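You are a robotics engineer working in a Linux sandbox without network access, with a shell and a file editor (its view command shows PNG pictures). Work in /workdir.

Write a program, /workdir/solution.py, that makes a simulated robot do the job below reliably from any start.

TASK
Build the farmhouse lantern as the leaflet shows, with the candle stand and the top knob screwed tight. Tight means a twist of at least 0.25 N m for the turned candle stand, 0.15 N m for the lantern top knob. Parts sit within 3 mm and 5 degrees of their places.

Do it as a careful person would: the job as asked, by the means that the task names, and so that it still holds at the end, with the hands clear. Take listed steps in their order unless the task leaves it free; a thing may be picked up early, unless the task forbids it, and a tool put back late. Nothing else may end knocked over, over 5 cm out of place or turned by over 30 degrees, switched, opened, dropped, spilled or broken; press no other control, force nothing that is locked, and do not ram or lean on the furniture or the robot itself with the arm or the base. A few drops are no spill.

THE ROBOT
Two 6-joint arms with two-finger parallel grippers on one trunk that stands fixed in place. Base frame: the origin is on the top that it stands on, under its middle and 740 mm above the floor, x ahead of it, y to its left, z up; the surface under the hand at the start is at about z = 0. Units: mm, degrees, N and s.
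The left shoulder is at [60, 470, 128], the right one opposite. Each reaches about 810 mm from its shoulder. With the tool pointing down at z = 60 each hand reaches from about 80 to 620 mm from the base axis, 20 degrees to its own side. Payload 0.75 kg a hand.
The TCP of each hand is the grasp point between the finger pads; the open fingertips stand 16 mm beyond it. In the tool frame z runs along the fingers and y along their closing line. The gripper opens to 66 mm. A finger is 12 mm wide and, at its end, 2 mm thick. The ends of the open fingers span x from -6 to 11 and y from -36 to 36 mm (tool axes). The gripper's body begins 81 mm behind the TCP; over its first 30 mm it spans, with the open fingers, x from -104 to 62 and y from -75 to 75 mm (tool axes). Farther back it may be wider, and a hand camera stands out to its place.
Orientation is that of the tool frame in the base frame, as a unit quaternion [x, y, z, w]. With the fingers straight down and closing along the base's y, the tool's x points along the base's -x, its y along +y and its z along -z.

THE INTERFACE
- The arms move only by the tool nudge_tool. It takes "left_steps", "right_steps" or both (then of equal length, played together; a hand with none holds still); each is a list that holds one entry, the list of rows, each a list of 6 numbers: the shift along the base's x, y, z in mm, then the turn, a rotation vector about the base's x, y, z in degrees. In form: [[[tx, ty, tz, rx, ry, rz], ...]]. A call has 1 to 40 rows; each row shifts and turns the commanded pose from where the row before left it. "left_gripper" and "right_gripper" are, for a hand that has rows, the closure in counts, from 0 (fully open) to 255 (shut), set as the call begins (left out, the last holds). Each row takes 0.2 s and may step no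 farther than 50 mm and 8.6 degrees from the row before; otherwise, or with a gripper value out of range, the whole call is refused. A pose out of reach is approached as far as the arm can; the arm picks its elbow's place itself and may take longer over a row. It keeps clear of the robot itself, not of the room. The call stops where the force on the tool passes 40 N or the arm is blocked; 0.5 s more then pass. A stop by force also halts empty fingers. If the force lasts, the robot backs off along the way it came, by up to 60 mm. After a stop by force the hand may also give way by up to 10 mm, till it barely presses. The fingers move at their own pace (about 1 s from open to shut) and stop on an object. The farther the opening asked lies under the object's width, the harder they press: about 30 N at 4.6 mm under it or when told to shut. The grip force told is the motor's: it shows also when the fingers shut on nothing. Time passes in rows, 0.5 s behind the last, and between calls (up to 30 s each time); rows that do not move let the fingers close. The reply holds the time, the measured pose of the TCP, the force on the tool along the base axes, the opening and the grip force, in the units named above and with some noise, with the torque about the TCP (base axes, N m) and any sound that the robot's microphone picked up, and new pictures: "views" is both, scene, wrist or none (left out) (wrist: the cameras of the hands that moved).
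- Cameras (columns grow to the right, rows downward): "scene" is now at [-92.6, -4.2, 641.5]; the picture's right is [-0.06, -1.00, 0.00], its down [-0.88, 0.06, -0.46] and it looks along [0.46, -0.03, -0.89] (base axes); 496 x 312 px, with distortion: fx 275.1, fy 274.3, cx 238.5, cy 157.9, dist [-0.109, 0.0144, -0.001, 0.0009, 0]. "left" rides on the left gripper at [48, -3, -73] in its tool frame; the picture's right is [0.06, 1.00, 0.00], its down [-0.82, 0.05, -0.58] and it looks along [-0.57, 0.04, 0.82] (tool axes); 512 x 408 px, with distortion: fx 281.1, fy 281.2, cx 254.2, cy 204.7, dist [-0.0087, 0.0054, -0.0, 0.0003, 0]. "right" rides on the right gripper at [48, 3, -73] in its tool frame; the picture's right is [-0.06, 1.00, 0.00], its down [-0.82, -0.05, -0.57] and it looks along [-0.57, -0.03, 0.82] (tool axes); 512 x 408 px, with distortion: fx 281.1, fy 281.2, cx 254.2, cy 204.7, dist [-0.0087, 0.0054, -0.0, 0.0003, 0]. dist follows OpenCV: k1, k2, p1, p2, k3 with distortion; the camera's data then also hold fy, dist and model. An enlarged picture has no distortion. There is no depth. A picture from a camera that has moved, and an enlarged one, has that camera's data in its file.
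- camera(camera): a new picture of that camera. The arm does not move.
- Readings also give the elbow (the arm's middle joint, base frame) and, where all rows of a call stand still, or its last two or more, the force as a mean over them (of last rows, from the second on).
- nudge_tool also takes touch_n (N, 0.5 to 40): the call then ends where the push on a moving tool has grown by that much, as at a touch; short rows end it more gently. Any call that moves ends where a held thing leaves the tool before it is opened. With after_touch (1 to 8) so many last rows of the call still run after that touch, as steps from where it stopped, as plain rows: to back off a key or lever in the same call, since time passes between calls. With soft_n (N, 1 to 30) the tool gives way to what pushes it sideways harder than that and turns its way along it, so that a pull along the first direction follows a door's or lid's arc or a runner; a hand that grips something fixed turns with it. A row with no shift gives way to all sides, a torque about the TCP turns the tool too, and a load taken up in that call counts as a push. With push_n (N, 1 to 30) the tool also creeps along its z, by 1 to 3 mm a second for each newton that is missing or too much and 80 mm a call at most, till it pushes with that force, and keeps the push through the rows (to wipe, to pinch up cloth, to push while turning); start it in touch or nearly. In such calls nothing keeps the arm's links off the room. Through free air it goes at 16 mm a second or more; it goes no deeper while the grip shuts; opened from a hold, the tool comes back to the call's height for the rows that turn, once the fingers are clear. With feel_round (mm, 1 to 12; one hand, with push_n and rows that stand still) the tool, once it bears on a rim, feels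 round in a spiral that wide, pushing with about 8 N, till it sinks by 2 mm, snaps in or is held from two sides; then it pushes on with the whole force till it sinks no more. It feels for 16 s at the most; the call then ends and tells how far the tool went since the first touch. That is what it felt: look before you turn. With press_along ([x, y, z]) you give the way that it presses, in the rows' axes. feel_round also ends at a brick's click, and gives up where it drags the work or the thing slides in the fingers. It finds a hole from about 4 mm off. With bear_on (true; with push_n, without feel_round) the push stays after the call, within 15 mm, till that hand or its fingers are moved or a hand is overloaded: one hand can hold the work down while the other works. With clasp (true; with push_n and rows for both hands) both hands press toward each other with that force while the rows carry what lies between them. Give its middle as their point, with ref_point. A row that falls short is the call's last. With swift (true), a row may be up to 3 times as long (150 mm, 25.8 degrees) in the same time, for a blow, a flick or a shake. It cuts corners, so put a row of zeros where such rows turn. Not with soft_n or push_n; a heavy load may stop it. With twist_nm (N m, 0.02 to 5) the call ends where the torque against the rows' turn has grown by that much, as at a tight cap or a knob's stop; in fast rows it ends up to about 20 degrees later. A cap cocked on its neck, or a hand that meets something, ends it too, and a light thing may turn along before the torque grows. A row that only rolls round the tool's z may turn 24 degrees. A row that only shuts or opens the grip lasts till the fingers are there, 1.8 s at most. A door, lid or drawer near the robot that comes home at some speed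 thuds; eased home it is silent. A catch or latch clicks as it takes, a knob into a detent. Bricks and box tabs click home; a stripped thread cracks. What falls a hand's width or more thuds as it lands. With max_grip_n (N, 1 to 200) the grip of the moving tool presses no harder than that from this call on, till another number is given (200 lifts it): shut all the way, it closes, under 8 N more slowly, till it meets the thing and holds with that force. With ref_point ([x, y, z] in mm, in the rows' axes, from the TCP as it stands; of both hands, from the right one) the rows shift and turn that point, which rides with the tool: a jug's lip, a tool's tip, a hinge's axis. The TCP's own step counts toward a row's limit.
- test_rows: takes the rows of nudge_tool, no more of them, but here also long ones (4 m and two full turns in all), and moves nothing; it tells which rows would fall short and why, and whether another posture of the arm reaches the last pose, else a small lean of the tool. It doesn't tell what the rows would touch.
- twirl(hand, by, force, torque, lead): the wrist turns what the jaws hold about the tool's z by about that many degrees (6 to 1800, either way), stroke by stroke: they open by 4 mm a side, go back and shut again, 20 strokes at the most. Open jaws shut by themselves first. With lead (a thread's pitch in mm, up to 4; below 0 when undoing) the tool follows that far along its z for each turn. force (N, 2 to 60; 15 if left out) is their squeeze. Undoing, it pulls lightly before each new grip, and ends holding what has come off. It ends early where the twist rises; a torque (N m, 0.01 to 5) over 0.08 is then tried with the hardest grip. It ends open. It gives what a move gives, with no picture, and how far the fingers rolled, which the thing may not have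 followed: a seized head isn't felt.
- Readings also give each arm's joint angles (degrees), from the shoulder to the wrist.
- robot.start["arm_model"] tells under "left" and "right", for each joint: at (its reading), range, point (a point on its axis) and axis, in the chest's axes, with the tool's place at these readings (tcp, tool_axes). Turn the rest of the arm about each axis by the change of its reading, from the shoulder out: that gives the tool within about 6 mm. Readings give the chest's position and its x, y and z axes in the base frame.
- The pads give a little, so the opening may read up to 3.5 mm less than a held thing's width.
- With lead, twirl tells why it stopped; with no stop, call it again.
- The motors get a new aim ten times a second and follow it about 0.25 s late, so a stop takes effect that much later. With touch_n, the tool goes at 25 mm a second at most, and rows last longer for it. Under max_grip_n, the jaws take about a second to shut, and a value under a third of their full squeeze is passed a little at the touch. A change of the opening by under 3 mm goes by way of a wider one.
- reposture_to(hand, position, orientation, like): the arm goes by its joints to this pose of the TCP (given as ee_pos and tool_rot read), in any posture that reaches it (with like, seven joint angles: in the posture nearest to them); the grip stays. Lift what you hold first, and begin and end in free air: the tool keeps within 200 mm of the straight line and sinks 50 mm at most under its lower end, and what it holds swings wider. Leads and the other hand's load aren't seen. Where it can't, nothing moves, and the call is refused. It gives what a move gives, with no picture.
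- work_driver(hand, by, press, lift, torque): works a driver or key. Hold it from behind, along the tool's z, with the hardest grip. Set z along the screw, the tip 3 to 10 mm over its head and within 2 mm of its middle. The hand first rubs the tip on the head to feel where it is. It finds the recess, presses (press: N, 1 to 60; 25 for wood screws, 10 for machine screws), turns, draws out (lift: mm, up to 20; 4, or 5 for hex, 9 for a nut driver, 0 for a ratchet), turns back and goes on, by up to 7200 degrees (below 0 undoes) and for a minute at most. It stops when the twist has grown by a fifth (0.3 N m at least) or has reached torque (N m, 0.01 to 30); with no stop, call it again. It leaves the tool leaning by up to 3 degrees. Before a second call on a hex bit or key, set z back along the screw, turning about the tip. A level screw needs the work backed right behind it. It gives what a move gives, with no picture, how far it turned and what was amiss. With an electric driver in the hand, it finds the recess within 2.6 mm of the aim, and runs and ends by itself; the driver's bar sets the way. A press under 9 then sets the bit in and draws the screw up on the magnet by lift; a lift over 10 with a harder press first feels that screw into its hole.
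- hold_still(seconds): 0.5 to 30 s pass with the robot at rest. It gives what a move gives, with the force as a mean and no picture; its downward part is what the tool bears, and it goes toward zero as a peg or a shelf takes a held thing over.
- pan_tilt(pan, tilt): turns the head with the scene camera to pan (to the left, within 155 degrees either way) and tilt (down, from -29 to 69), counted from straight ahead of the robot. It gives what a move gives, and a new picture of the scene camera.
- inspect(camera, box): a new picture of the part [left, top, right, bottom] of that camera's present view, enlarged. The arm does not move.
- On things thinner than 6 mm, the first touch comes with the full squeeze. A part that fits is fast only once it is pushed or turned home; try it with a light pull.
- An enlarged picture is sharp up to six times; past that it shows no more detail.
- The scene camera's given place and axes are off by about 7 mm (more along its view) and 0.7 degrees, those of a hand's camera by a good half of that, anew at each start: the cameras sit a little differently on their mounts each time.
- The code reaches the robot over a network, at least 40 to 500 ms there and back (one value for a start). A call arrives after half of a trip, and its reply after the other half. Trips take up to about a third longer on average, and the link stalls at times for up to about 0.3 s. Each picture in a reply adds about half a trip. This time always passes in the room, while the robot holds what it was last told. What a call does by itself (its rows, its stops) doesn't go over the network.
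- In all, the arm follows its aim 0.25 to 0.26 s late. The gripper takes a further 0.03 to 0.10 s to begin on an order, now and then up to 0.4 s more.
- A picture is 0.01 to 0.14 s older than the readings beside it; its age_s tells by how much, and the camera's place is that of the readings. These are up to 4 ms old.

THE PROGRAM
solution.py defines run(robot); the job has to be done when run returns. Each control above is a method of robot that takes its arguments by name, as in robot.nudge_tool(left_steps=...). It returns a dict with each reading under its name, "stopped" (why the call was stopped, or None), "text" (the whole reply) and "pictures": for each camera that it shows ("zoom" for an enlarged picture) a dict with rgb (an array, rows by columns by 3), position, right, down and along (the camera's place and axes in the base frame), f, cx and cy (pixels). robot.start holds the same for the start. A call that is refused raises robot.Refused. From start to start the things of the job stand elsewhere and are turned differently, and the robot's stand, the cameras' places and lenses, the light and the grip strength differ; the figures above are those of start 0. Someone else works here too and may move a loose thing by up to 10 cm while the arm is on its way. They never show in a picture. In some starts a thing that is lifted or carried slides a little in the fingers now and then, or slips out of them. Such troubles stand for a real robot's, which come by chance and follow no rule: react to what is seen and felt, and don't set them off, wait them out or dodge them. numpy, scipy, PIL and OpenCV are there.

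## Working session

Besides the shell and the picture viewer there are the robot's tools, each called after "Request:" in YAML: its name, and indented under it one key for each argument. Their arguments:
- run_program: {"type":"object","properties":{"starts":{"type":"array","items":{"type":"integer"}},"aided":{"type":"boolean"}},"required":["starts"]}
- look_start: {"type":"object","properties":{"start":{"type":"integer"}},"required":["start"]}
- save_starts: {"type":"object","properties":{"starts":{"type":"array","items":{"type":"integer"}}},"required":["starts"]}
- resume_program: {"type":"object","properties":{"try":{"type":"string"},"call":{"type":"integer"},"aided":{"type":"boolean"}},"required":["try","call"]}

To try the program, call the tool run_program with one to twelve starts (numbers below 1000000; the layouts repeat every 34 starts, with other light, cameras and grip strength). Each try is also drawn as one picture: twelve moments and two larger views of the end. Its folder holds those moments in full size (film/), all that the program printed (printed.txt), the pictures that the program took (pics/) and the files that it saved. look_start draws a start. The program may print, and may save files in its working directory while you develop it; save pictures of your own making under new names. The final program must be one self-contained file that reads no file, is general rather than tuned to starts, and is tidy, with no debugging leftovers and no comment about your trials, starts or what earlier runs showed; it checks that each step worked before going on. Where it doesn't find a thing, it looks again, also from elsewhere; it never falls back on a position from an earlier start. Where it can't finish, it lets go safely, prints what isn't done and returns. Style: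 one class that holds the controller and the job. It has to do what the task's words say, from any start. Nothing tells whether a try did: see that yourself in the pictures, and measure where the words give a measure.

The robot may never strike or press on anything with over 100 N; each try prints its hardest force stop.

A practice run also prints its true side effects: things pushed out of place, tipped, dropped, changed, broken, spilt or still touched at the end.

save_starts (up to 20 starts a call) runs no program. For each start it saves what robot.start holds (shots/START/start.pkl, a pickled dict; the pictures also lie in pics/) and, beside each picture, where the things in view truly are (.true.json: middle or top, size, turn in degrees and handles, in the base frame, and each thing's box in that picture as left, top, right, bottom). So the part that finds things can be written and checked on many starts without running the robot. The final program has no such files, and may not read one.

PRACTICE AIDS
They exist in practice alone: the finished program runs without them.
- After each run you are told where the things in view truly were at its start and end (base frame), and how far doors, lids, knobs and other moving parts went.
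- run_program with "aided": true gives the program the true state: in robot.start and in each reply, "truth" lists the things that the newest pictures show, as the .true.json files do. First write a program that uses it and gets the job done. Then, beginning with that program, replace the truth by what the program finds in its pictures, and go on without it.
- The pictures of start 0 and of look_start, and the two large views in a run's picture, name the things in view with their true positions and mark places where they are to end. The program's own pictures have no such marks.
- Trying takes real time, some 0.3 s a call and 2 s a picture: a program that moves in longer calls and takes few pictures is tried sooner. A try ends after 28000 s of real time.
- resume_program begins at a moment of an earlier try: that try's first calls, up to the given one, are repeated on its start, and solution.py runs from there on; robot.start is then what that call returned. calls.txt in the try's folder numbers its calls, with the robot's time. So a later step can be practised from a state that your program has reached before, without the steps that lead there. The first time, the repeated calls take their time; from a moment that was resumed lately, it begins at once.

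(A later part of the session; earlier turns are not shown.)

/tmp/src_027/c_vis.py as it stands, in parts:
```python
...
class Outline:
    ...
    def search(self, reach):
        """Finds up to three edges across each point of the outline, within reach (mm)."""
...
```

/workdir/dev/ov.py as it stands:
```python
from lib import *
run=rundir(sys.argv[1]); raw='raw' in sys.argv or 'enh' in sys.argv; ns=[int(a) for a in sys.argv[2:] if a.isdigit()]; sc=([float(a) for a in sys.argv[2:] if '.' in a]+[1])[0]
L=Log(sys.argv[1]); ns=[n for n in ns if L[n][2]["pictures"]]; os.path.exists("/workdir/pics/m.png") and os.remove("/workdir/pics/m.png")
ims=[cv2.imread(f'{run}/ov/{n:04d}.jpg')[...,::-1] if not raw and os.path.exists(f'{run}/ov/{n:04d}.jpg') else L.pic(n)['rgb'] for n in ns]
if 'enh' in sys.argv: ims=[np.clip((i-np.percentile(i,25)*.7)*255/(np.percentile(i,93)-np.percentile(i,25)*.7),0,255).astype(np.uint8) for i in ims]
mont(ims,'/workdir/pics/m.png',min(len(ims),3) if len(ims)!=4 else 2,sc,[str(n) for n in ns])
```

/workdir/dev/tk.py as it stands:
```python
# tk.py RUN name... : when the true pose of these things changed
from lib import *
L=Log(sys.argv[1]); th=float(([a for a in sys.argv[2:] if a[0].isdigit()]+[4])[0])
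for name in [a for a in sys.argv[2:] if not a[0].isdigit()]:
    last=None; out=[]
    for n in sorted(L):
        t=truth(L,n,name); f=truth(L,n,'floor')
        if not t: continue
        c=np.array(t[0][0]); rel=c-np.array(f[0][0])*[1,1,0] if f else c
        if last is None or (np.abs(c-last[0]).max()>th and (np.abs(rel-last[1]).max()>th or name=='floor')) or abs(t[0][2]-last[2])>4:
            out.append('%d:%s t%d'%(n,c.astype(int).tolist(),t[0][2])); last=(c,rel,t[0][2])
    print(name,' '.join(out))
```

Request:
run_program:
  starts: [3,4,6,9,0,5,11,12]
  aided: true

```text
start 3: the program ran to its end; ended at 1882 s after 887 calls; force stops 0; side effects: none; picture: runs/027_start3/film.png
truly, at the start (base frame, mm): lantern floor middle [180.0, -90.0, 22.0], turned -101.0 degrees; small glass dish middle [458.0, -320.0, 12.0], turned 0.0 degrees; flameless votive middle [423.0, -227.0, 29.0], turned -109.0 degrees; glass chimney middle [310.0, -436.0, 35.0], turned -143.0 degrees; lantern rib middle [370.0, 316.0, 13.0], turned -90.0 degrees; lantern rib middle [378.0, 269.0, 13.0], turned -90.0 degrees; lantern rib middle [370.0, 222.0, 13.0], turned -90.0 degrees; lantern rib middle [378.0, 175.0, 13.0], turned -90.0 degrees; lantern crown block middle [358.0, -120.0, 34.0], turned -12.0 degrees; tin lantern roof middle [359.0, -572.0, 9.0], turned 87.0 degrees; boxwood ring middle [327.0, -316.0, 11.0], turned -22.0 degrees; large spacer bead middle [451.0, -76.0, 10.0], turned -73.0 degrees; turned candle stand middle [483.0, -484.0, 31.0], turned 160.0 degrees; lantern top knob middle [127.0, 86.0, 20.0], turned 16.0 degrees; lantern parts tray middle [370.0, -385.0, 7.0], turned -90.0 degrees; lantern rib tray middle [370.0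, 245.0, 7.0], turned -90.0 degrees
truly, at the end (base frame, mm): lantern floor middle [155.0, -22.0, 22.0], turned -51.0 degrees; small glass dish middle [154.0, -22.0, 37.0], turned 132.0 degrees; flameless votive middle [156.0, -23.0, 101.0], turned -127.0 degrees; glass chimney middle [154.0, -21.0, 111.0], turned -10.0 degrees; lantern rib middle [126.0, 14.0, 106.0], turned 128.0 degrees; lantern rib middle [191.0, 7.0, 106.0], turned 39.0 degrees; lantern rib middle [184.0, -58.0, 106.0], turned -51.0 degrees; lantern rib middle [119.0, -51.0, 106.0], turned -142.0 degrees; lantern crown block middle [155.0, -22.0, 227.0], turned 40.0 degrees; tin lantern roof middle [154.0, -22.0, 222.0], turned -168.0 degrees; boxwood ring middle [155.0, -22.0, 223.0], turned 4.0 degrees; large spacer bead middle [154.0, -22.0, 241.0], turned 61.0 degrees; turned candle stand middle [155.0, -22.0, 60.0], turned -105.0 degrees; lantern top knob middle [155.0, -22.0, 271.0], turned -97.0 degrees; lantern parts tray middle [370.0, -385.0, 7.0], turned -90.0 degrees
undone []

start 4: the program ran to its end; ended at 1860 s after 766 calls; force stops 0; side effects: none; picture: runs/027_start4/film.png
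truly, at the start (base frame, mm): lantern floor middle [303.0, 66.0, 22.0], turned -142.0 degrees; small glass dish middle [458.0, -170.0, 12.0], turned 0.0 degrees; flameless votive middle [170.0, -362.0, 29.0], turned -15.0 degrees; glass chimney middle [107.0, -168.0, 31.0], turned 105.0 degrees; lantern rib middle [360.0, 431.0, 13.0], turned -90.0 degrees; lantern rib middle [369.0, 384.0, 13.0], turned -90.0 degrees; lantern rib middle [361.0, 337.0, 13.0], turned -90.0 degrees; lantern rib middle [369.0, 290.0, 13.0], turned -90.0 degrees; lantern crown block middle [350.0, -155.0, 38.0], turned -90.0 degrees; tin lantern roof middle [309.0, -266.0, 13.0], turned -147.0 degrees; boxwood ring middle [357.0, -401.0, 7.0], turned 168.0 degrees; large spacer bead middle [646.0, -240.0, 10.0], turned -123.0 degrees; turned candle stand middle [446.0, -296.0, 31.0], turned -15.0 degrees; lantern top knob middle [373.0, 535.0, 20.0], turned -114.0 degrees; lantern parts tray middle [370.0, -235.0, 7.0], turned -90.0 degrees; lantern leaflet middle [643.0, 60.0, 133.0], turned -89.0 degrees
truly, at the end (base frame, mm): lantern floor middle [282.0, 76.0, 22.0], turned -148.0 degrees; small glass dish middle [282.0, 76.0, 37.0], turned 68.0 degrees; flameless votive middle [282.0, 77.0, 101.0], turned 149.0 degrees; glass chimney middle [282.0, 77.0, 111.0], turned -173.0 degrees; lantern rib middle [360.0, 431.0, 13.0], turned -90.0 degrees; lantern rib middle [371.0, 389.0, 13.0], turned -89.0 degrees; lantern rib middle [204.0, -15.0, 9.0], turned 24.0 degrees; lantern rib middle [257.0, 113.0, 106.0], turned 122.0 degrees; lantern crown block middle [350.0, -155.0, 38.0], turned -90.0 degrees; tin lantern roof middle [309.0, -266.0, 13.0], turned -147.0 degrees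; boxwood ring middle [357.0, -401.0, 7.0], turned 168.0 degrees; large spacer bead middle [646.0, -240.0, 10.0], turned -123.0 degrees; turned candle stand middle [282.0, 76.0, 60.0], turned -65.0 degrees; lantern top knob middle [373.0, 535.0, 20.0], turned -114.0 degrees; lantern leaflet middle [643.0, 60.0, 133.0], turned -89.0 degrees; lantern parts tray middle [370.0, -235.0, 7.0], turned -90.0 degrees
Giving up: the rib has turned too far in the fingers. Not done: rib, rib, rib, block, roof, ring, bead, knob.
undone ['rib', 'rib', 'rib', 'block', 'roof', 'ring', 'bead', 'knob']

start 6: the program ran to its end; ended at 1729 s after 840 calls; force stops 0; side effects: none; picture: runs/027_start6/film.png
truly, at the start (base frame, mm): lantern floor middle [311.0, 9.0, 22.0], turned 168.0 degrees; small glass dish middle [447.0, -260.0, 12.0], turned 86.0 degrees; flameless votive middle [346.0, -140.0, 29.0], turned -75.0 degrees; glass chimney middle [62.0, -128.0, 31.0], turned 173.0 degrees; lantern rib middle [370.0, 366.0, 13.0], turned -90.0 degrees; lantern rib middle [378.0, 319.0, 13.0], turned -90.0 degrees; lantern rib middle [370.0, 272.0, 13.0], turned -90.0 degrees; lantern rib middle [378.0, 225.0, 13.0], turned -90.0 degrees; lantern crown block middle [302.0, -263.0, 38.0], turned 21.0 degrees; tin lantern roof middle [273.0, -409.0, 13.0], turned 0.0 degrees; boxwood ring middle [308.0, -550.0, 7.0], turned -163.0 degrees; large spacer bead middle [72.0, -284.0, 10.0], turned 126.0 degrees; turned candle stand middle [449.0, -429.0, 31.0], turned -82.0 degrees; lantern top knob middle [176.0, 178.0, 20.0], turned 117.0 degrees; lantern parts tray middle [370.0, -335.0, 7.0], turned -90.0 degrees; lantern leaflet middle [639.0, -20.0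, 133.0], turned -90.0 degrees
truly, at the end (base frame, mm): lantern floor middle [286.0, 34.0, 22.0], turned 1.0 degrees; small glass dish middle [286.0, 34.0, 37.0], turned -4.0 degrees; flameless votive middle [286.0, 33.0, 101.0], turned -165.0 degrees; glass chimney middle [286.0, 35.0, 111.0], turned 83.0 degrees; lantern rib middle [287.0, -12.0, 106.0], turned -89.0 degrees; lantern rib middle [285.0, 80.0, 106.0], turned 91.0 degrees; lantern rib middle [240.0, 33.0, 106.0], turned -179.0 degrees; lantern rib middle [332.0, 35.0, 106.0], turned 1.0 degrees; lantern crown block middle [286.0, 34.0, 227.0], turned 2.0 degrees; tin lantern roof middle [287.0, 34.0, 222.0], turned 115.0 degrees; boxwood ring middle [286.0, 34.0, 223.0], turned -6.0 degrees; large spacer bead middle [286.0, 34.0, 241.0], turned -154.0 degrees; turned candle stand middle [286.0, 34.0, 60.0], turned 146.0 degrees; lantern top knob middle [286.0, 34.0, 271.0], turned 3.0 degrees; lantern parts tray middle [370.0, -335.0, 7.0], turned -90.0 degrees; lantern rib tray middle [370.0, 295.0, 7.0], turned -90.0 degrees
undone []

start 9: the program ran to its end; ended at 1712 s after 847 calls; force stops 0; side effects: none; picture: runs/027_start9/film.png
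truly, at the start (base frame, mm): lantern floor middle [263.0, 11.0, 22.0], turned -166.0 degrees; small glass dish middle [408.0, -270.0, 12.0], turned 0.0 degrees; flameless votive middle [599.0, -274.0, 29.0], turned -176.0 degrees; glass chimney middle [278.0, -155.0, 31.0], turned 86.0 degrees; lantern rib middle [320.0, 366.0, 13.0], turned -90.0 degrees; lantern rib middle [328.0, 319.0, 13.0], turned -90.0 degrees; lantern rib middle [320.0, 272.0, 13.0], turned -90.0 degrees; lantern rib middle [328.0, 225.0, 13.0], turned -90.0 degrees; lantern crown block middle [298.0, -284.0, 38.0], turned 146.0 degrees; tin lantern roof middle [219.0, -424.0, 13.0], turned -120.0 degrees; boxwood ring middle [380.0, -170.0, 7.0], turned -55.0 degrees; large spacer bead middle [445.0, -89.0, 10.0], turned 24.0 degrees; turned candle stand middle [204.0, -308.0, 31.0], turned -136.0 degrees; lantern top knob middle [222.0, 498.0, 20.0], turned 40.0 degrees; lantern parts tray middle [320.0, -335.0, 7.0], turned -90.0 degrees; lantern rib tray middle [320.0, 295.0, 7.0], turned -90.0 degrees
truly, at the end (base frame, mm): lantern floor middle [281.0, 31.0, 22.0], turned 17.0 degrees; small glass dish middle [281.0, 31.0, 37.0], turned -120.0 degrees; flameless votive middle [281.0, 31.0, 101.0], turned 21.0 degrees; glass chimney middle [281.0, 30.0, 111.0], turned -37.0 degrees; lantern rib middle [294.0, -13.0, 106.0], turned -74.0 degrees; lantern rib middle [268.0, 75.0, 106.0], turned 107.0 degrees; lantern rib middle [237.0, 18.0, 106.0], turned -163.0 degrees; lantern crown block middle [281.0, 31.0, 227.0], turned -73.0 degrees; tin lantern roof middle [281.0, 31.0, 222.0], turned 76.0 degrees; boxwood ring middle [280.0, 33.0, 223.0], turned -84.0 degrees; large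 spacer bead middle [281.0, 31.0, 241.0], turned -27.0 degrees; turned candle stand middle [281.0, 31.0, 60.0], turned 22.0 degrees; lantern top knob middle [281.0, 31.0, 271.0], turned 20.0 degrees; lantern parts tray middle [320.0, -335.0, 7.0], turned -90.0 degrees; lantern rib tray middle [320.0, 295.0, 7.0], turned -90.0 degrees
undone []

start 0: the program ran to its end; ended at 2224 s after 1009 calls; force stops 0; side effects: none; picture: runs/027_start0/film.png
truly, at the start (base frame, mm): lantern floor middle [384.0, 6.0, 22.0], turned -89.0 degrees; small glass dish middle [473.0, -357.0, 12.0], turned 169.0 degrees; flameless votive middle [471.0, -130.0, 29.0], turned 153.0 degrees; glass chimney middle [237.0, -446.0, 31.0], turned -175.0 degrees; lantern rib middle [317.0, 451.0, 13.0], turned -93.0 degrees; lantern rib middle [323.0, 403.0, 13.0], turned -93.0 degrees; lantern rib middle [312.0, 357.0, 13.0], turned -93.0 degrees; lantern rib middle [318.0, 310.0, 13.0], turned -93.0 degrees; lantern crown block middle [350.0, -205.0, 38.0], turned -90.0 degrees; tin lantern roof middle [273.0, -359.0, 13.0], turned 0.0 degrees; boxwood ring middle [160.0, 7.0, 7.0], turned -77.0 degrees; large spacer bead middle [126.0, -317.0, 10.0], turned -116.0 degrees; turned candle stand middle [441.0, -489.0, 27.0], turned -111.0 degrees; lantern top knob middle [242.0, 66.0, 20.0], turned 127.0 degrees; lantern rib tray middle [314.0, 380.0, 7.0], turned -93.0 degrees; lantern parts tray middle [370.0, -285.0, 7.0], turned -90.0 degrees
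truly, at the end (base frame, mm): lantern floor middle [357.0, 22.0, 22.0], turned 90.0 degrees; small glass dish middle [356.0, 22.0, 37.0], turned 90.0 degrees; flameless votive middle [357.0, 21.0, 101.0], turned -30.0 degrees; glass chimney middle [356.0, 21.0, 111.0], turned -30.0 degrees; lantern rib middle [357.0, -24.0, 106.0], turned -90.0 degrees; lantern rib middle [357.0, 68.0, 106.0], turned 90.0 degrees; lantern rib middle [311.0, 22.0, 106.0], turned 180.0 degrees; lantern rib middle [403.0, 22.0, 106.0], turned 0.0 degrees; lantern crown block middle [357.0, 22.0, 227.0], turned -90.0 degrees; tin lantern roof middle [357.0, 22.0, 222.0], turned 70.0 degrees; boxwood ring middle [356.0, 23.0, 223.0], turned -144.0 degrees; large spacer bead middle [357.0, 22.0, 241.0], turned 13.0 degrees; turned candle stand middle [357.0, 22.0, 60.0], turned 43.0 degrees; lantern top knob middle [357.0, 22.0, 271.0], turned 30.0 degrees; lantern rib tray middle [314.0, 380.0, 7.0], turned -93.0 degrees; lantern parts tray middle [370.0, -285.0, 7.0], turned -90.0 degrees
undone []

start 5: the program ran to its end; ended at 1788 s after 872 calls; force stops 0; side effects: none; picture: runs/027_start5/film.png
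truly, at the start (base frame, mm): lantern floor middle [333.0, 87.0, 22.0], turned -98.0 degrees; small glass dish middle [458.0, -170.0, 12.0], turned 0.0 degrees; flameless votive middle [423.0, -66.0, 29.0], turned -168.0 degrees; glass chimney middle [237.0, -417.0, 31.0], turned 176.0 degrees; lantern rib middle [323.0, 471.0, 13.0], turned -95.0 degrees; lantern rib middle [327.0, 423.0, 13.0], turned -95.0 degrees; lantern rib middle [315.0, 377.0, 13.0], turned -95.0 degrees; lantern rib middle [319.0, 329.0, 13.0], turned -95.0 degrees; lantern crown block middle [350.0, -155.0, 38.0], turned -90.0 degrees; tin lantern roof middle [298.0, -263.0, 13.0], turned 58.0 degrees; boxwood ring middle [607.0, -230.0, 7.0], turned -174.0 degrees; large spacer bead middle [549.0, -431.0, 10.0], turned 65.0 degrees; turned candle stand middle [399.0, -314.0, 31.0], turned -88.0 degrees; lantern top knob middle [217.0, 558.0, 20.0], turned -116.0 degrees; lantern parts tray middle [370.0, -235.0, 7.0], turned -90.0 degrees; lantern leaflet middle [615.0, 137.0, 133.0], turned -87.0 degrees
truly, at the end (base frame, mm): lantern floor middle [298.0, 90.0, 22.0], turned 115.0 degrees; small glass dish middle [298.0, 90.0, 37.0], turned -65.0 degrees; flameless votive middle [298.0, 89.0, 101.0], turned 48.0 degrees; glass chimney middle [297.0, 90.0, 111.0], turned 114.0 degrees; lantern rib middle [318.0, 49.0, 106.0], turned -64.0 degrees; lantern rib middle [278.0, 132.0, 106.0], turned 116.0 degrees; lantern rib middle [257.0, 71.0, 106.0], turned -154.0 degrees; lantern rib middle [339.0, 110.0, 106.0], turned 26.0 degrees; lantern crown block middle [298.0, 90.0, 227.0], turned -64.0 degrees; tin lantern roof middle [298.0, 91.0, 222.0], turned -5.0 degrees; boxwood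 ring middle [299.0, 91.0, 223.0], turned -154.0 degrees; large spacer bead middle [298.0, 90.0, 241.0], turned 55.0 degrees; turned candle stand middle [298.0, 90.0, 60.0], turned -178.0 degrees; lantern top knob middle [298.0, 90.0, 271.0], turned 30.0 degrees; lantern rib tray middle [317.0, 400.0, 7.0], turned -95.0 degrees
undone []

start 11: the program ran to its end; ended at 1837 s after 910 calls; force stops 0; side effects: none; picture: runs/027_start11/film.png
truly, at the start (base frame, mm): lantern floor middle [379.0, 90.0, 22.0], turned -69.0 degrees; small glass dish middle [458.0, -170.0, 12.0], turned 0.0 degrees; flameless votive middle [437.0, -73.0, 29.0], turned 140.0 degrees; glass chimney middle [260.0, -439.0, 31.0], turned 64.0 degrees; lantern rib middle [364.0, 478.0, 13.0], turned -90.0 degrees; lantern rib middle [372.0, 431.0, 13.0], turned -90.0 degrees; lantern rib middle [364.0, 384.0, 13.0], turned -90.0 degrees; lantern rib middle [372.0, 337.0, 13.0], turned -90.0 degrees; lantern crown block middle [343.0, -212.0, 38.0], turned 63.0 degrees; tin lantern roof middle [89.0, -249.0, 9.0], turned -67.0 degrees; boxwood ring middle [148.0, 20.0, 7.0], turned -37.0 degrees; large spacer bead middle [253.0, -117.0, 14.0], turned 85.0 degrees; turned candle stand middle [293.0, -304.0, 31.0], turned -24.0 degrees; lantern top knob middle [165.0, 333.0, 20.0], turned -99.0 degrees; lantern parts tray middle [370.0, -235.0, 7.0], turned -90.0 degrees; lantern rib tray middle [364.0, 407.0, 7.0], turned -90.0 degrees
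truly, at the end (base frame, mm): lantern floor middle [372.0, 105.0, 22.0], turned 115.0 degrees; small glass dish middle [371.0, 105.0, 37.0], turned -102.0 degrees; flameless votive middle [498.0, 246.0, 17.0], turned -2.0 degrees; glass chimney middle [372.0, 106.0, 111.0], turned 75.0 degrees; lantern rib middle [392.0, 63.0, 106.0], turned -65.0 degrees; lantern rib middle [352.0, 146.0, 106.0], turned 115.0 degrees; lantern rib middle [331.0, 85.0, 106.0], turned -155.0 degrees; lantern rib middle [414.0, 124.0, 106.0], turned 25.0 degrees; lantern crown block middle [372.0, 105.0, 227.0], turned 115.0 degrees; tin lantern roof middle [372.0, 104.0, 222.0], turned -80.0 degrees; boxwood ring middle [371.0, 105.0, 223.0], turned 75.0 degrees; large spacer bead middle [372.0, 105.0, 241.0], turned 59.0 degrees; turned candle stand middle [372.0, 105.0, 60.0], turned 174.0 degrees; lantern top knob middle [372.0, 105.0, 271.0], turned -7.0 degrees; lantern rib tray middle [364.0, 407.0, 7.0], turned -90.0 degrees
undone []

start 12: the program ran to its end; ended at 2009 s after 954 calls; force stops 0; side effects: none; picture: runs/027_start12/film.png
truly, at the start (base frame, mm): lantern floor middle [393.0, -23.0, 22.0], turned -93.0 degrees; small glass dish middle [150.0, -34.0, 8.0], turned -135.0 degrees; flameless votive middle [304.0, -397.0, 33.0], turned 86.0 degrees; glass chimney middle [385.0, -439.0, 35.0], turned 10.0 degrees; lantern rib middle [365.0, 347.0, 13.0], turned -88.0 degrees; lantern rib middle [374.0, 300.0, 13.0], turned -88.0 degrees; lantern rib middle [368.0, 253.0, 13.0], turned -88.0 degrees; lantern rib middle [377.0, 206.0, 13.0], turned -88.0 degrees; lantern crown block middle [273.0, -323.0, 38.0], turned -103.0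 degrees; tin lantern roof middle [93.0, -229.0, 9.0], turned -10.0 degrees; boxwood ring middle [407.0, -358.0, 11.0], turned 32.0 degrees; large spacer bead middle [257.0, -57.0, 10.0], turned 54.0 degrees; turned candle stand middle [461.0, -254.0, 31.0], turned -121.0 degrees; lantern top knob middle [161.0, 335.0, 20.0], turned 71.0 degrees; lantern parts tray middle [370.0, -335.0, 7.0], turned -90.0 degrees; lantern leaflet middle [643.0, -43.0, 133.0], turned -89.0 degrees
truly, at the end (base frame, mm): lantern floor middle [370.0, -13.0, 22.0], turned 88.0 degrees; small glass dish middle [369.0, -13.0, 37.0], turned -166.0 degrees; flameless votive middle [370.0, -12.0, 101.0], turned -127.0 degrees; glass chimney middle [371.0, -13.0, 111.0], turned -121.0 degrees; lantern rib middle [369.0, -58.0, 106.0], turned -92.0 degrees; lantern rib middle [324.0, -11.0, 106.0], turned 178.0 degrees; lantern rib middle [372.0, 33.0, 106.0], turned 88.0 degrees; lantern rib middle [416.0, -14.0, 106.0], turned -2.0 degrees; lantern crown block middle [370.0, -13.0, 227.0], turned -2.0 degrees; tin lantern roof middle [370.0, -13.0, 222.0], turned -2.0 degrees; boxwood ring middle [371.0, -14.0, 223.0], turned -171.0 degrees; large spacer bead middle [370.0, -12.0, 241.0], turned 116.0 degrees; turned candle stand middle [370.0, -13.0, 60.0], turned 66.0 degrees; lantern top knob middle [370.0, -13.0, 271.0], turned -106.0 degrees; lantern parts tray middle [370.0, -335.0, 7.0], turned -90.0 degrees; lantern rib tray middle [367.0, 276.0, 7.0], turned -88.0 degrees
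undone []
```

```bash
cd /workdir && cat dev/tr.sh && for s in 0 3 4 5 6 9 11 12; do echo "== $s"; grep -E 'work_on.*MISHAP|END|!!' runs/027_start$s/trace.txt | grep -v 'twist' | sed -E 's/ +/ /g' | cut -c1-150 | head -24; done
```

```text
#!/bin/bash
# tr.sh RUN pattern [from to] : filtered trace
f=$(ls -d /workdir/runs/$(printf %03d $((10#${1%%_*})))_start${2:-*} | head -1)/trace.txt
awk -v a=${4:-0} -v b=${5:-99999} '{ if ($2 ~ /s$/ && $1+0>0) n=$1+0; if (n>=a && n<=b) print }' $f | grep -E "$3" | sed -E 's/\[[0-9]+ calls [0-9.]+s\]//; s/ +/ /g; s/\(3,0.40,3,2,5,0.01\)//; s/\(1,1,2,2,2,2\)//' | cut -c1-${W:-210}
== 0
 248 596s !! nudge_tool stopped in row 33 (left hand): the torque grew by the amount asked
 257 618s !! nudge_tool stopped in row 6 (left hand): the torque grew by the amount asked
 971 2165s !! nudge_tool stopped in row 12 (left hand): the torque grew by the amount asked
 983 2190s !! nudge_tool stopped in row 6 (left hand): the torque grew by the amount asked
1009 2213s END real 2605s cpu 338s rss 278 MB
== 3
 193 479s !! nudge_tool stopped in row 31 (left hand): the torque grew by the amount asked
 202 501s !! nudge_tool stopped in row 5 (left hand): the torque grew by the amount asked
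 445 1032s work_on rib MISHAP the fingers did not get hold of the stand 
 850 1830s !! nudge_tool stopped in row 11 (right hand): the torque grew by the amount asked
 863 1856s !! nudge_tool stopped in row 5 (right hand): the torque grew by the amount asked
 887 1875s END real 2227s cpu 308s rss 303 MB
== 4
 200 437s !! nudge_tool stopped in row 30 (left hand): the torque grew by the amount asked
 212 463s !! nudge_tool stopped in row 7 (left hand): the torque grew by the amount asked
 361 698s !! nudge_tool stopped in row 9 (left hand): the held thing left the tool
 361 698s work_on rib MISHAP the rib slipped out of the fingers 
 381 702s work_on rib MISHAP no hand can take the rib to its place 
 410 811s work_on rib MISHAP no hand can take the rib to its place 
 441 895s work_on rib MISHAP no hand can take the rib to its place 
 470 973s work_on rib MISHAP no hand can take the rib to its place 
 497 1056s work_on rib MISHAP the rib lies otherwise than it seemed 
 527 1131s work_on rib MISHAP no hand can take the rib to its place 
 551 1214s work_on rib MISHAP no hand can take the rib to its place 
 578 1328s work_on rib MISHAP the rib is not where it was 
 641 1488s work_on rib MISHAP the rib does not sit in its place 
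 702 1726s work_on rib MISHAP the rib has turned too far in the fingers 
 763 1848s work_on rib MISHAP the rib has turned too far in the fingers 
 766 1860s !! nudge_tool stopped in row 23 (left hand): the held thing left the tool
 766 1860s END real 2876s cpu 1199s rss 334 MB
== 5
 179 437s !! nudge_tool stopped in row 30 (left hand): the torque grew by the amount asked
 190 462s !! nudge_tool stopped in row 5 (left hand): the torque grew by the amount asked
 233 533s work_on chimney MISHAP the chimney is not where it was 
 599 1234s work_on knob MISHAP the knob is not where it was 
 632 1260s work_on knob MISHAP no hand can take the knob to its place 
 833 1724s !! nudge_tool stopped in row 23 (left hand): the torque grew by the amount asked
 844 1749s !! nudge_tool stopped in row 6 (left hand): the torque grew by the amount asked
 872 1787s END real 2074s cpu 313s rss 324 MB
== 6
 186 419s !! nudge_tool stopped in row 38 (left hand): the torque grew by the amount asked
 195 440s !! nudge_tool stopped in row 5 (left hand): the torque grew by the amount asked
 405 856s work_on rib MISHAP the rib is not where it was 
 510 1043s !! nudge_tool stopped in row 11 (right hand): the force on the tool changed by as much as was asked; the commanded pose now lies on the row
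 795 1656s !! nudge_tool stopped in row 8 (left hand): the torque grew by the amount asked
 805 1676s !! nudge_tool stopped in row 6 (left hand): the torque grew by the amount asked
 840 1728s END real 2081s cpu 276s rss 310 MB
== 9
 193 432s !! nudge_tool stopped in row 34 (left hand): the torque grew by the amount asked
 204 456s !! nudge_tool stopped in row 5 (left hand): the torque grew by the amount asked
 813 1666s !! nudge_tool stopped in row 12 (left hand): the torque grew by the amount asked
 823 1686s !! nudge_tool stopped in row 6 (left hand): the torque grew by the amount asked
 847 1705s END real 1991s cpu 273s rss 272 MB
== 11
 187 429s !! nudge_tool stopped in row 36 (left hand): the torque grew by the amount asked
 199 452s !! nudge_tool stopped in row 5 (left hand): the torque grew by the amount asked
 273 574s work_on chimney MISHAP the right hand does not get there 
 867 1768s !! nudge_tool stopped in row 7 (left hand): the torque grew by the amount asked
 880 1790s !! nudge_tool stopped in row 5 (left hand): the torque grew by the amount asked
 910 1831s END real 2128s cpu 301s rss 299 MB
== 12
 157 360s work_on stand MISHAP the right hand cannot go straight there 
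 216 496s !! nudge_tool stopped in row 16 (right hand): the torque grew by the amount asked
 228 520s !! nudge_tool stopped in row 5 (right hand): the torque grew by the amount asked
 920 1960s !! nudge_tool stopped in row 6 (right hand): the torque grew by the amount asked
 930 1981s !! nudge_tool stopped in row 5 (right hand): the torque grew by the amount asked
 954 2000s END real 2377s cpu 279s rss 301 MB
```

```bash
cd /workdir && grep -n -E 'votive' runs/027_start11/trace.txt | grep -v '^.*search ' | sed -E 's/ +/ /g' | cut -c1-220 | head -50
```

```text
187: 211 460s best_carry votive (votive) -> (0.33,left,[-1. 3.6 40.9],votive) [0 calls 0.5s] 
190: 215 480s sight_part left votive 20 -> . [1 calls 0.2s] moved [-0. -0.6 0.1 -0.5 -0.1 -0. ] l:vot 0.97/175 like 0.24
192: 217 482s sight_part left votive 4 (.) -> . [1 calls 0.3s] moved [-0.4 0.5 0.2 -0.3 -0.2 -0.1] l:vot 1.00/176 like 0.15
195: 219 487s pick left votive [-1. 3.6 40.9] -> [8 calls 0.6s] 
199: 228 495s observe left votive (3,0.40,3,2,5,0.01) -> [3 calls 1.0s] agree 0.96 bias [ 0.5 -0.4 -0.7 0.1 -0.4 -0.1] body [-0.3 0. 0.2 -0.2 0.2 0. ]
203: 232 501s observe left votive (3,0.40,3,2,5,0.01) -> [3 calls 1.0s] agree 0.97 bias [ 0.6 -0.8 -0.4 0.1 -0.3 -0.1] body [-0. 0. -0. -0. -0. 0.]
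208: 237 510s lower left votive 2 0.06 -> 3.70 [2 calls 0.8s] xy [-0.4 -1. ] F [ 0.7 -1.6 -0.6] rel [ 0.7 -0.8 104.7] true [ 0. -1. 105.] tilt 0.2/0 yaw -159.0
210: 239 513s lower left votive -5.00 0.15 -> 0.03 [2 calls 0.7s] xy [-0.7 -1.3] F [-1. 2.5 3.3] rel [ 0.5 -1. 101. ] true [ 0. -1. 101.] tilt 0.8/0 yaw -160.0
212: 244 517s observe left votive (1,1,2,2,2,1) -> [3 calls 1.0s] agree 0.94 bias [-0. -0.7 -0.4 0. -0.4 -0.3] body [ 0.4 -0.5 0.1 0.2 -0.7 -0. ]
215: 244 517s shows left votive -> True [3 calls 1.0s] 
216: 244 517s seated votive votive 2.30 -> True [0 calls 0.0s] [-0.4 -0.6 0.1] lean 0.7
217: 244 517s put left votive -> [25 calls 7.4s] 
218: 244 517s work_on votive -> [36 calls 10.8s] 
219: 244 517s ==== CHECKPOINT votive real 515s cpu 72s
254: 285 598s glimpse votive (0.70,0.70,1,0.70,0.70,0.70) -> (0.50,0.01,165,[-1.1 0.8 38.8]) [1 calls 0.3s] 
256: 290 606s observe left votive (1,1,2,2,2,1) -> [3 calls 1.4s] agree 0.53 bias [-0.1 -0.7 -0.1 0.1 -0.7 0.1] body [-0.7 0.2 0.4 -2.6 -0.8 -0. ]
259: 290 606s shows left votive -> True [3 calls 1.4s] 
261: 291 613s examine votive -> True [6 calls 1.6s] 
861: 894 1810s glimpse votive (0.70,0.70,1,0.70,0.70,0.70) -> (0.46,0.04,93,[ 0.4 1.1 39.8]) [1 calls 0.5s] 
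863: 899 1822s observe left votive (1,1,2,2,2,1) -> [3 calls 2.1s] agree 0.53 bias [-1.7 -1. 0.3 0.2 0. 0.2] body [-1. -0.8 4.3 0.7 1.8 0. ]
866: 899 1822s shows left votive -> True [3 calls 2.1s] 
868: 900 1831s examine votive -> True [6 calls 5.1s] 
```

```bash
cd /workdir && W=250 dev/tr.sh 27 11 '.' 244 300 | grep -v ' search '; python3 dev/tk.py 027_11 votive | tail -12
```

```text
 244 517s observe left votive (1,1,2,2,2,1) -> agree 0.94 bias [-0. -0.7 -0.4 0. -0.4 -0.3] body [ 0.4 -0.5 0.1 0.2 -0.7 -0. ]
 l:flo 0.93/29 l:flo 0.87/83 s:flo 0.78/124 l:dis 0.94/35 l:dis 0.73/49 s:dis 0.81/148 l:sta 0.85/204 l:sta 0.90/226 s:sta 0.20/119 l:vot 0.98/156 l:vot 0.89/156
 rel [ 0. -0.6 101.1] true [ 0. -1. 101.] tilt 0.7/0 yaw -160.0
 244 517s shows left votive -> True 
 244 517s seated votive votive 2.30 -> True [-0.4 -0.6 0.1] lean 0.7
 244 517s put left votive -> 
 244 517s work_on votive -> 
 244 517s ==== CHECKPOINT votive real 515s cpu 72s
 245 517s look_at_floor -> 1.98 [387.2 132.5] -19.0 s:flo 0.72/331 s:sta 0.25/121
 245 517s best_carry chimney (chimney) -> (3.80,right,[-1.4 5.2 55.1],chimney) 
 246 525s travel left [ 20.3 -36.4 102.5 -3.6 104.5 19.1] -> [ 21. -36.2 100.6 -4.6 105.8 18.8]
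 247 530s travel right [ 56.5 -0.6 131.9 -28.7 89. 147.5] 66 -> [ 56.1 0.2 131.9 -28.9 89.4 147.1]
 248 530s sight_part right chimney 20 -> . moved [ 1.5 0.5 -0.8 0.2 0.2 0. ] r:chi 0.96/303 like 0.32
 249 533s settle right [ 246.4 -415.2 69.8] 2.50 -> [-0.4 2.3 -0.4 -0.1 -0. -0.1]
 250 533s sight_part right chimney 4 (.) -> . moved [-0.2 0. -0.4 0. 0.1 0. ] r:chi 0.94/309 like 0.31
 251 535s settle right [ 250.4 -433.1 53.9] 1.50 -> [-1.1 -0.9 0.2 0.3 -0. -0. ]
 252 538s grip right 0 -> (47.6, 32.9)
 252 538s pick right chimney [-1.4 5.2 55.1] -> 
 254 540s sight_load right -> moved [-0.2 -0. -0.2 1.2 0.2 0. ] r:chi 0.71/264 w 47.1
 255 550s travel right [58.5 36.7 51.3 9.6 42.3 -9.7] -> [ 57.8 38. 50.4 10.4 43.5 -10. ]
 256 550s look_at_floor -> 0.39 [387.6 132.4] -19.2 s:flo 0.61/419 s:sta 0.37/276
 259 550s observe right chimney  -> agree 0.38 bias [-2.7 -0.4 -1.9 -0.2 -0.1 0. ] body [-0.2 0. -1.3 -0.2 3.8 0. ]
 s:flo 0.85/87 s:dis 0.12/16 s:sta 0.54/107 r:vot 0.57/28 r:vot 0.48/27 s:vot 0.34/161 r:chi 0.39/269 r:chi 0.37/267 s:chi 0.37/140
 rel [ 1.6 -4.4 171.5] true [ 3. -5. 152.] tilt 5.6/7 yaw -148.0
 262 557s settle right [386.2 127.4 193.3] 2.00 [42.5 0.8 37.6] -> [ 0.4 0.4 1.2 -0.2 -0.2 -0.2]
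 265 557s observe right chimney  -> agree 0.36 bias [ 0.1 -0.4 0.3 -0. 0.1 0. ] body [ 1.5 -0.4 -1. 2.5 -3.4 0. ]
 s:flo 0.95/80 s:dis 0.32/22 s:sta 0.76/126 s:vot 0.47/156 r:chi 0.42/267 r:chi 0.34/266 s:chi 0.32/165
 rel [ 3.9 2.5 170.2] true [ 6. 8. 150.] tilt 4.1/13 yaw -149.0
 268 563s settle right [385.2 127.2 192.6] 1.50 [40.6 2.5 41.5] -> [ 0.2 0.4 0.7 -0. 0. 0. ]
 273 574s settle right [385.2 127.2 149.6] 2.00 [40.6 2.5 41.5] MISHAP the right hand does not get there 
 273 574s put right chimney MISHAP the right hand does not get there 
 273 574s work_on chimney MISHAP the right hand does not get there 
 275 576s sight_load right -> moved [ -1.2 0.3 -18.6 -1.9 -11.9 0.1] r:chi 0.82/261 w 47.1
 276 586s travel right [ 43.8 -22. 145. -34.7 72.8 118.9] -> [ 45.1 -22.3 143.8 -34.8 75.7 119. ]
 277 588s settle right [ 253.2 -439.1 87.5] 3 -> [-0. -2.3 -0.3 -0.5 0.2 -0.2]
 279 591s grip right 59 -> (59.0, 0.1)
 280 593s set_down right ([ 251.3 -438.2 -1.2],[250. 0. 0.],[190. 150. 0.],[370. -30. 0.],[130. -90. 0.],[130. 240. 0.]) -> 
 281 598s travel right [-20.3 -36.4 102.5 3.6 104.5 -19.1] -> [-20.3 -35.8 102.2 4.1 104.9 -18.8]
 281 598s clear_hands -> 
 282 598s look_at_floor -> 1.03 [387.6 132.6] -19.2 s:flo 0.66/404 s:sta 0.42/274
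 283 598s glimpse dish (0.70,0.70,1,0.70,0.70,0.70) -> (0.81,0.34,178,[ 0.5 -0.5 29.4]) 
 284 598s glimpse stand (0.70,0.70,1,0.70,0.70,0.70) -> (0.93,0.38,274,[ 0.2 0.2 33.2]) 
 285 598s glimpse votive (0.70,0.70,1,0.70,0.70,0.70) -> (0.50,0.01,165,[-1.1 0.8 38.8]) 
 287 606s travel left [-42.8 2.3 102.3 -5.5 55.1 0.3] 66 -> [-42.6 2.7 103.6 -5.6 54.9 0.8]
 290 606s observe left votive (1,1,2,2,2,1) -> agree 0.53 bias [-0.1 -0.7 -0.1 0.1 -0.7 0.1] body [-0.7 0.2 0.4 -2.6 -0.8 -0. ]
 l:flo 0.82/39 l:flo 0.89/149 s:flo 0.86/170 l:dis 0.70/46 l:dis 0.62/165 s:dis 0.73/163 l:sta 0.91/208 l:sta 0.67/260 s:sta 0.79/234 l:vot 0.55/164 l:vot 0.50/164 s:vot 0.53/128
 rel [ -0.3 1.6 101.5] true [102. 116. 17.] tilt 2.7/90 yaw -2.0
 290 606s shows left votive -> True 
 291 613s travel left [ 20.3 -36.4 102.5 -3.6 104.5 19.1] -> [ 19.3 -36.4 100.4 -4. 105.4 18.3]
 291 613s examine votive -> True 
 291 613s review -> 
 291 613s search_seats chimney -> 
votive 0:[437, -73, 29] t0 220:[439, -75, 90] t0 222:[395, 129, 158] t2 229:[396, 130, 122] t1 233:[395, 131, 116] t1 236:[396, 129, 105] t0 255:[394, 156, 104] t77 260:[393, 170, 100] t111 261:[524, 245, 17] t90 262:[498, 246, 17] t90
```

```bash
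cd /workdir && W=250 dev/tr.sh 27 4 '.' 335 420 | grep -v ' search '
```

```text
 335 651s observe left rib  -> agree 0.77 bias [ 1.2 -0.7 -0.8 0.4 0.3 0.2] body [-0.9 -0.7 -5.1 0.9 3.8 0. ]
 l:flo 0.76/54 l:flo 0.89/54 s:flo 0.83/245 l:dis 0.72/39 l:dis 0.88/40 s:dis 0.72/179 l:sta 0.83/104 l:sta 0.93/105 s:sta 0.54/272 s:vot 0.80/193 s:chi 0.52/286 l:rib 0.85/111 l:rib 0.97/39 s:rib 0.71/242
 rel [-20.2 40.5 149.1] true [-21. 40. 149.] tilt 2.5/2 yaw 117.0
 336 656s settle left [254.8 137.9 104.2] 2.00 [65.1 8.2 27.1] -> [-1.1 -0.2 1.2 -0.1 0. -0. ]
 339 656s observe left rib  -> agree 0.75 bias [ 1.1 -1.1 -1. 0.4 0.2 -0. ] body [-0.2 -0.1 -0.4 0.1 -0.1 0. ]
 l:flo 0.86/58 l:flo 0.88/58 s:flo 0.80/270 l:dis 0.73/63 l:dis 0.81/63 s:dis 0.71/179 l:sta 0.86/73 l:sta 0.92/75 s:sta 0.56/270 s:vot 0.79/193 s:chi 0.52/286 l:rib 0.86/110 l:rib 0.94/48 s:rib 0.67/241
 rel [-22.3 40.3 134.6] true [-23. 40. 135.] tilt 0.2/0 yaw 118.0
 341 661s settle left [254.6 137.6 102.6] 1.00 [65.6 8.2 27.1] -> [ 0.1 -0.2 0. -0.1 -0. 0.2]
 343 664s sight_load left -> moved [ 0.1 0. -0.1 0.1 0.2 -0. ] l:rib 0.87/115 w 12.9
 343 664s lower left rib 11 0.06 -> 11.02 xy [ 0.2 -0.8] F [-1. 0.9 -0.8] rel [-20.9 41.1 117.1] true [-21. 41. 118.] tilt 0.1/0 yaw 118.0
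 345 668s sight_load left -> moved [ 0.1 0. -0.1 -0.2 0.1 -0. ] l:rib 0.88/112 w 12.9
 345 668s lower left rib -5.00 0.15 -> -1.04 xy [-0.1 -0.7] F [0.7 1.3 5.9] rel [-20.3 41.2 105. ] true [-21. 40. 106.] tilt 0.3/0 yaw 118.0
 346 670s grip left 22.40 -> (22.8, 0.0)
 350 672s observe left rib (0.20,0.20,2,1,1,1) -> agree 0.77 bias [ 1.3 -0.3 -0.8 0.3 0.2 -0. ] body [ 0.1 0.5 0.1 0.8 -0.6 1.9]
 l:flo 0.76/70 l:flo 0.81/70 s:flo 0.61/314 l:dis 0.56/127 l:dis 0.58/127 s:dis 0.71/178 l:sta 0.68/72 l:sta 0.68/72 s:sta 0.64/271 s:vot 0.82/193 s:chi 0.30/259 l:rib 0.67/188 l:rib 0.72/188 s:rib 0.89/224
 rel [-20.7 40. 105.7] true [-21. 39. 106.] tilt 1.0/1 yaw 118.0
 350 672s shows left rib -> True 
 350 672s seated rib rib 2.30 -> True [ 0.7 -0.2 0.1] lean 1.0
 350 672s put left rib -> 
 350 672s work_on rib -> 
 350 672s ==== CHECKPOINT rib real 734s cpu 114s
 353 672s look_at_floor -> 0.75 [278.9 76.4] 27.8 s:flo 0.42/394 s:sta 0.74/271
 353 672s best_turn rib -> (3.53,0) 
 353 672s best_carry rib (rib,rib,rib) -> (3.53,left,[-3.9 -8.2 56.6],rib) 
 355 689s travel left [-21.3 10.2 107. -11.9 81.6 -28.3] 30.40 -> [-21.5 11.1 105.7 -11.6 83.7 -27.7]
 356 689s sight_part left rib 20 -> . moved [-0.3 -1.1 -1.5 0.5 0. -0.2] l:rib 0.71/218 like 0.54
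 357 692s settle left [314.1 316.3 41.1] 2.50 -> [-0.9 1.1 0.8 0.1 0.1 -0. ]
 358 692s sight_part left rib 4 (.) -> . moved [ 2.2 0.7 3.2 0. -0.5 0.4] l:rib 0.84/155 like 0.54
 359 694s settle left [308.4 315.4 21.3] 1.50 -> [ 0. 0.3 -0.6 0.1 0. 0. ]
 360 696s grip left 0 -> (13.0, 26.9)
 360 696s pick left rib [-3.9 -8.2 56.6] -> 
 361 698s !! nudge_tool stopped in row 9 (left hand): the held thing left the tool
 361 698s lose rib -> 
 361 698s put left rib MISHAP the rib slipped out of the fingers 
 361 698s work_on rib MISHAP the rib slipped out of the fingers 
 362 702s travel left [ 20.3 -36.4 102.5 -3.6 104.5 19.1] -> [ 20.7 -36.1 101.8 -4.4 105.2 19.2]
 362 702s clear_hands -> 
 363 702s look_at_floor -> 0.09 [279. 76.4] 27.8 s:flo 0.45/404 s:sta 0.75/271
 364 702s glimpse dish (0.70,0.70,1,0.70,0.70,0.70) -> (0.63,0.32,178,[-0.8 0.2 28.2]) 
 365 702s glimpse stand (0.70,0.70,1,0.70,0.70,0.70) -> (0.82,0.36,271,[ 0.4 -0.5 33. ]) 
 366 702s glimpse votive (0.70,0.70,1,0.70,0.70,0.70) -> (0.90,0.34,191,[ 0.8 -1. 40.4]) 
 367 702s glimpse chimney (0.70,0.70,1,0.70,0.70,0.70) -> (0.64,0.19,275,[-0.1 -1. 47.8]) 
 368 702s glimpse rib (0.70,0.70,1,0.70,0.70,0.70) -> (0.93,0.38,224,[ 0. 74.8 6.2]) 
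 368 702s review -> 
 368 702s search_seats rib -> 
 380 702s lose bead -> 
 380 702s resurvey -> rib[361. 384. 12.]/90 rib[353. 431. 12.]/90 roof[ 299. -269. 13.]/0 bloc[ 340. -157. 14.]/0 ring[ 348. -406. 7.]/0 knob[362. 539. 20.]/0 rib[337. 360. 12.]/90 bead[ 14. -235. 12.]/90 MISSING []
 380 702s scout -> rib[361. 384. 12.]/90 rib[353. 431. 12.]/90 roof[ 299. -269. 13.]/0 bloc[ 340. -157. 14.]/0 ring[ 348. -406. 7.]/0 knob[362. 539. 20.]/0 rib[337. 360. 12.]/90 bead[ 14. -235. 12.]/90 MISSING []
 380 702s recover -> 
 381 702s look_at_floor -> 0.02 [279. 76.4] 27.8 s:flo 0.44/404 s:sta 0.75/271
 381 702s best_turn rib -> (inf,0) 
 381 702s best_carry rib (rib,rib,rib) -> (inf,None,None,None) 
 381 702s best_relay rib -> (inf,None,None,None) 
 381 702s lose rib -> 
 381 702s work_on rib MISHAP no hand can take the rib to its place 
 381 702s clear_hands -> 
 382 702s look_at_floor -> 0.03 [278.9 76.4] 27.9 s:flo 0.43/405 s:sta 0.75/270
 383 702s glimpse dish (0.70,0.70,1,0.70,0.70,0.70) -> (0.70,0.32,178,[-0.9 0.4 28.1]) 
 384 702s glimpse stand (0.70,0.70,1,0.70,0.70,0.70) -> (0.83,0.36,270,[ 0.4 -0.5 33. ]) 
 385 702s glimpse votive (0.70,0.70,1,0.70,0.70,0.70) -> (0.89,0.34,191,[ 0.8 -1.1 40.4]) 
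 386 702s glimpse chimney (0.70,0.70,1,0.70,0.70,0.70) -> (0.52,0.15,268,[ 0.1 1.2 47.2]) 
 388 750s travel left [-58.3 -8.3 105.6 -2. 64.1 2.6] 66 -> [-58.3 -8.1 106.4 -1.6 63.8 2.5]
 391 750s observe left chimney (1,1,2,2,2,1) -> agree 0.79 bias [ 0.6 -1. -0.5 0.1 -0.2 -0.2] body [-0.7 -0.5 0.5 -0.2 0. -0. ]
 l:flo 0.97/61 l:flo 0.86/229 s:flo 0.83/140 l:dis 0.79/57 l:dis 0.75/153 s:dis 0.56/119 l:sta 0.92/191 l:sta 0.77/216 s:sta 0.73/263 l:vot 0.92/104 l:vot 0.83/104 s:vot 0.89/187 l:rib 0.63/59 l:rib 0.44/165 s:rib 0.94/199 l:chi 0.88/233 l:chi 0.70/2
 rel [ -0.3 -0.7 111.3] true [ 0. -1. 111.] tilt 0.2/0 yaw 174.0
 391 750s shows left chimney -> True 
 392 757s travel left [ 20.3 -36.4 102.5 -3.6 104.5 19.1] -> [ 20.5 -36.7 101.7 -4.3 104.8 19.3]
 392 757s examine chimney -> True 
 393 757s glimpse rib (0.70,0.70,1,0.70,0.70,0.70) -> (0.94,0.38,223,[ 0.2 75.4 5.5]) 
 393 757s review -> 
 393 757s search_seats rib -> 
 405 757s resurvey -> rib[361. 384. 12.]/90 rib[353. 431. 12.]/90 roof[ 299. -269. 13.]/0 bloc[ 340. -157. 14.]/0 ring[ 348. -406. 7.]/0 knob[362. 539. 20.]/0 bead[ 14. -235. 12.]/90 MISSING ['rib']
 406 793s travel left [-33.8 18.9 74.8 -23. 79.2 -30.9] 66 -> [-34. 19.9 74.7 -22.3 79.7 -31.4]
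 408 811s travel left [-10.2 -20.7 118. -1.4 79.3 1.1] 66 -> [ -9.7 -21.1 117. -2.4 80.2 2.3]
 409 811s scout -> rib[361. 384. 12.]/90 rib[353. 431. 12.]/90 roof[ 299. -269. 13.]/0 bloc[ 340. -157. 14.]/0 ring[ 348. -406. 7.]/0 knob[362. 539. 20.]/0 bead[ 14. -235. 12.]/90 rib[307. 349. 12.]/90 MISSING []
 409 811s recover -> 
 410 811s look_at_floor -> 0.54 [279. 76.5] 27.8 s:flo 0.44/405 s:sta 0.76/271
 410 811s best_turn rib -> (inf,0) 
 410 811s best_carry rib (rib,rib,rib) -> (inf,None,None,None) 
 410 811s best_relay rib -> (inf,None,None,None) 
 410 811s lose rib -> 
 410 811s work_on rib MISHAP no hand can take the rib to its place 
 411 825s travel left [ 20.3 -36.4 102.5 -3.6 104.5 19.1] -> [ 20.7 -36.4 102.1 -3.9 104.8 19.5]
 411 825s clear_hands -> 
 414 825s look_at_floor -> 0.04 [278.9 76.5] 28.1 s:flo 0.43/405 s:sta 0.77/271
 415 825s glimpse dish (0.70,0.70,1,0.70,0.70,0.70) -> (0.68,0.32,178,[-1. 0.2 28.1]) 
 416 825s glimpse stand (0.70,0.70,1,0.70,0.70,0.70) -> (0.83,0.36,270,[ 0.4 -0.5 33. ]) 
 417 825s glimpse votive (0.70,0.70,1,0.70,0.70,0.70) -> (0.90,0.34,189,[ 0.6 -1.1 40.6]) 
 418 825s glimpse chimney (0.70,0.70,1,0.70,0.70,0.70) -> (0.55,0.14,253,[-0.8 -0.8 47.7]) 
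 419 834s travel left [-58.3 -8.5 105.6 -2.2 64.3 2.5] 66 -> [-58. -7.9 106.1 -2.1 64.2 2.5]
```

```bash
cd /workdir && python3 dev/tk.py 027_11 chimney | tail -3; python3 dev/tk.py 027_4 rib | cut -c1-1500 | tail -12; python3 dev/ov.py 027_11 254 259 275 288 898 raw 1.0; for s in 0 3 4 5 6 9 11 12; do grep -E 'sight_load' runs/027_start$s/trace.txt | python3 -c "
import sys,re
o=[]
for l in sys.stdin:
    m=re.search(r'moved \[(.*?)\] \w:(\w+) ([\d.]+)/(\d+)',l)
    if not m: continue
    v=[float(x) for x in m[1].split()]
    if max(map(abs,v[:3]))>2 or max(map(abs,v[3:]))>4 or float(m[3])<.7: o.append('%s %s %s %s'%(l.split()[0],m[2],[round(x) for x in v[:5]],m[3]))
print($s,' | '.join(o))"; done
```

```text
chimney 0:[260, -439, 31] t0 253:[260, -438, 79] t1 255:[399, 125, 152] t7 260:[393, 140, 146] t12 261:[407, 136, 151] t13 262:[402, 137, 150] t13 266:[398, 134, 141] t9 267:[400, 134, 147] t10 269:[399, 132, 117] t6 274:[396, 128, 144] t8 276:[259, -440, 68] t1 277:[260, -443, 41] t1 278:[260, -440, 31] t1 312:[260, -440, 99] t0 314:[395, 132, 170] t2 321:[397, 129, 160] t1 322:[396, 131, 167] t1 329:[396, 129, 129] t0 330:[397, 130, 122] t0 335:[395, 129, 111] t0
rib 0:[360, 431, 13] t90
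0 124 sta [0, 0, 0, 0, 5] 0.96 | 142 sta [0, 0, 0, 0, 6] 0.92 | 159 sta [0, 0, 0, 0, 4] 0.91
3 
4 704 rib [-2, 0, -6, 1, 5] 0.80
5 
6 511 roo [0, 0, 1, 0, 5] 0.96
9 81 dis [0, 0, -5, 0, 0] 0.82 | 118 sta [0, 0, 0, 0, 6] 0.93 | 120 sta [0, 0, 0, 0, 6] 0.91 | 350 rib [0, 0, -4, 1, 2] 0.94 | 440 rib [2, 1, -4, 1, 2] 0.92
11 275 chi [-1, 0, -19, -2, -12] 0.82
12 364 rib [0, 0, -2, 1, 3] 0.86 | 412 rib [-1, 0, -3, 1, 2] 0.94 | 414 rib [-1, 0, 0, 1, 5] 0.81
```

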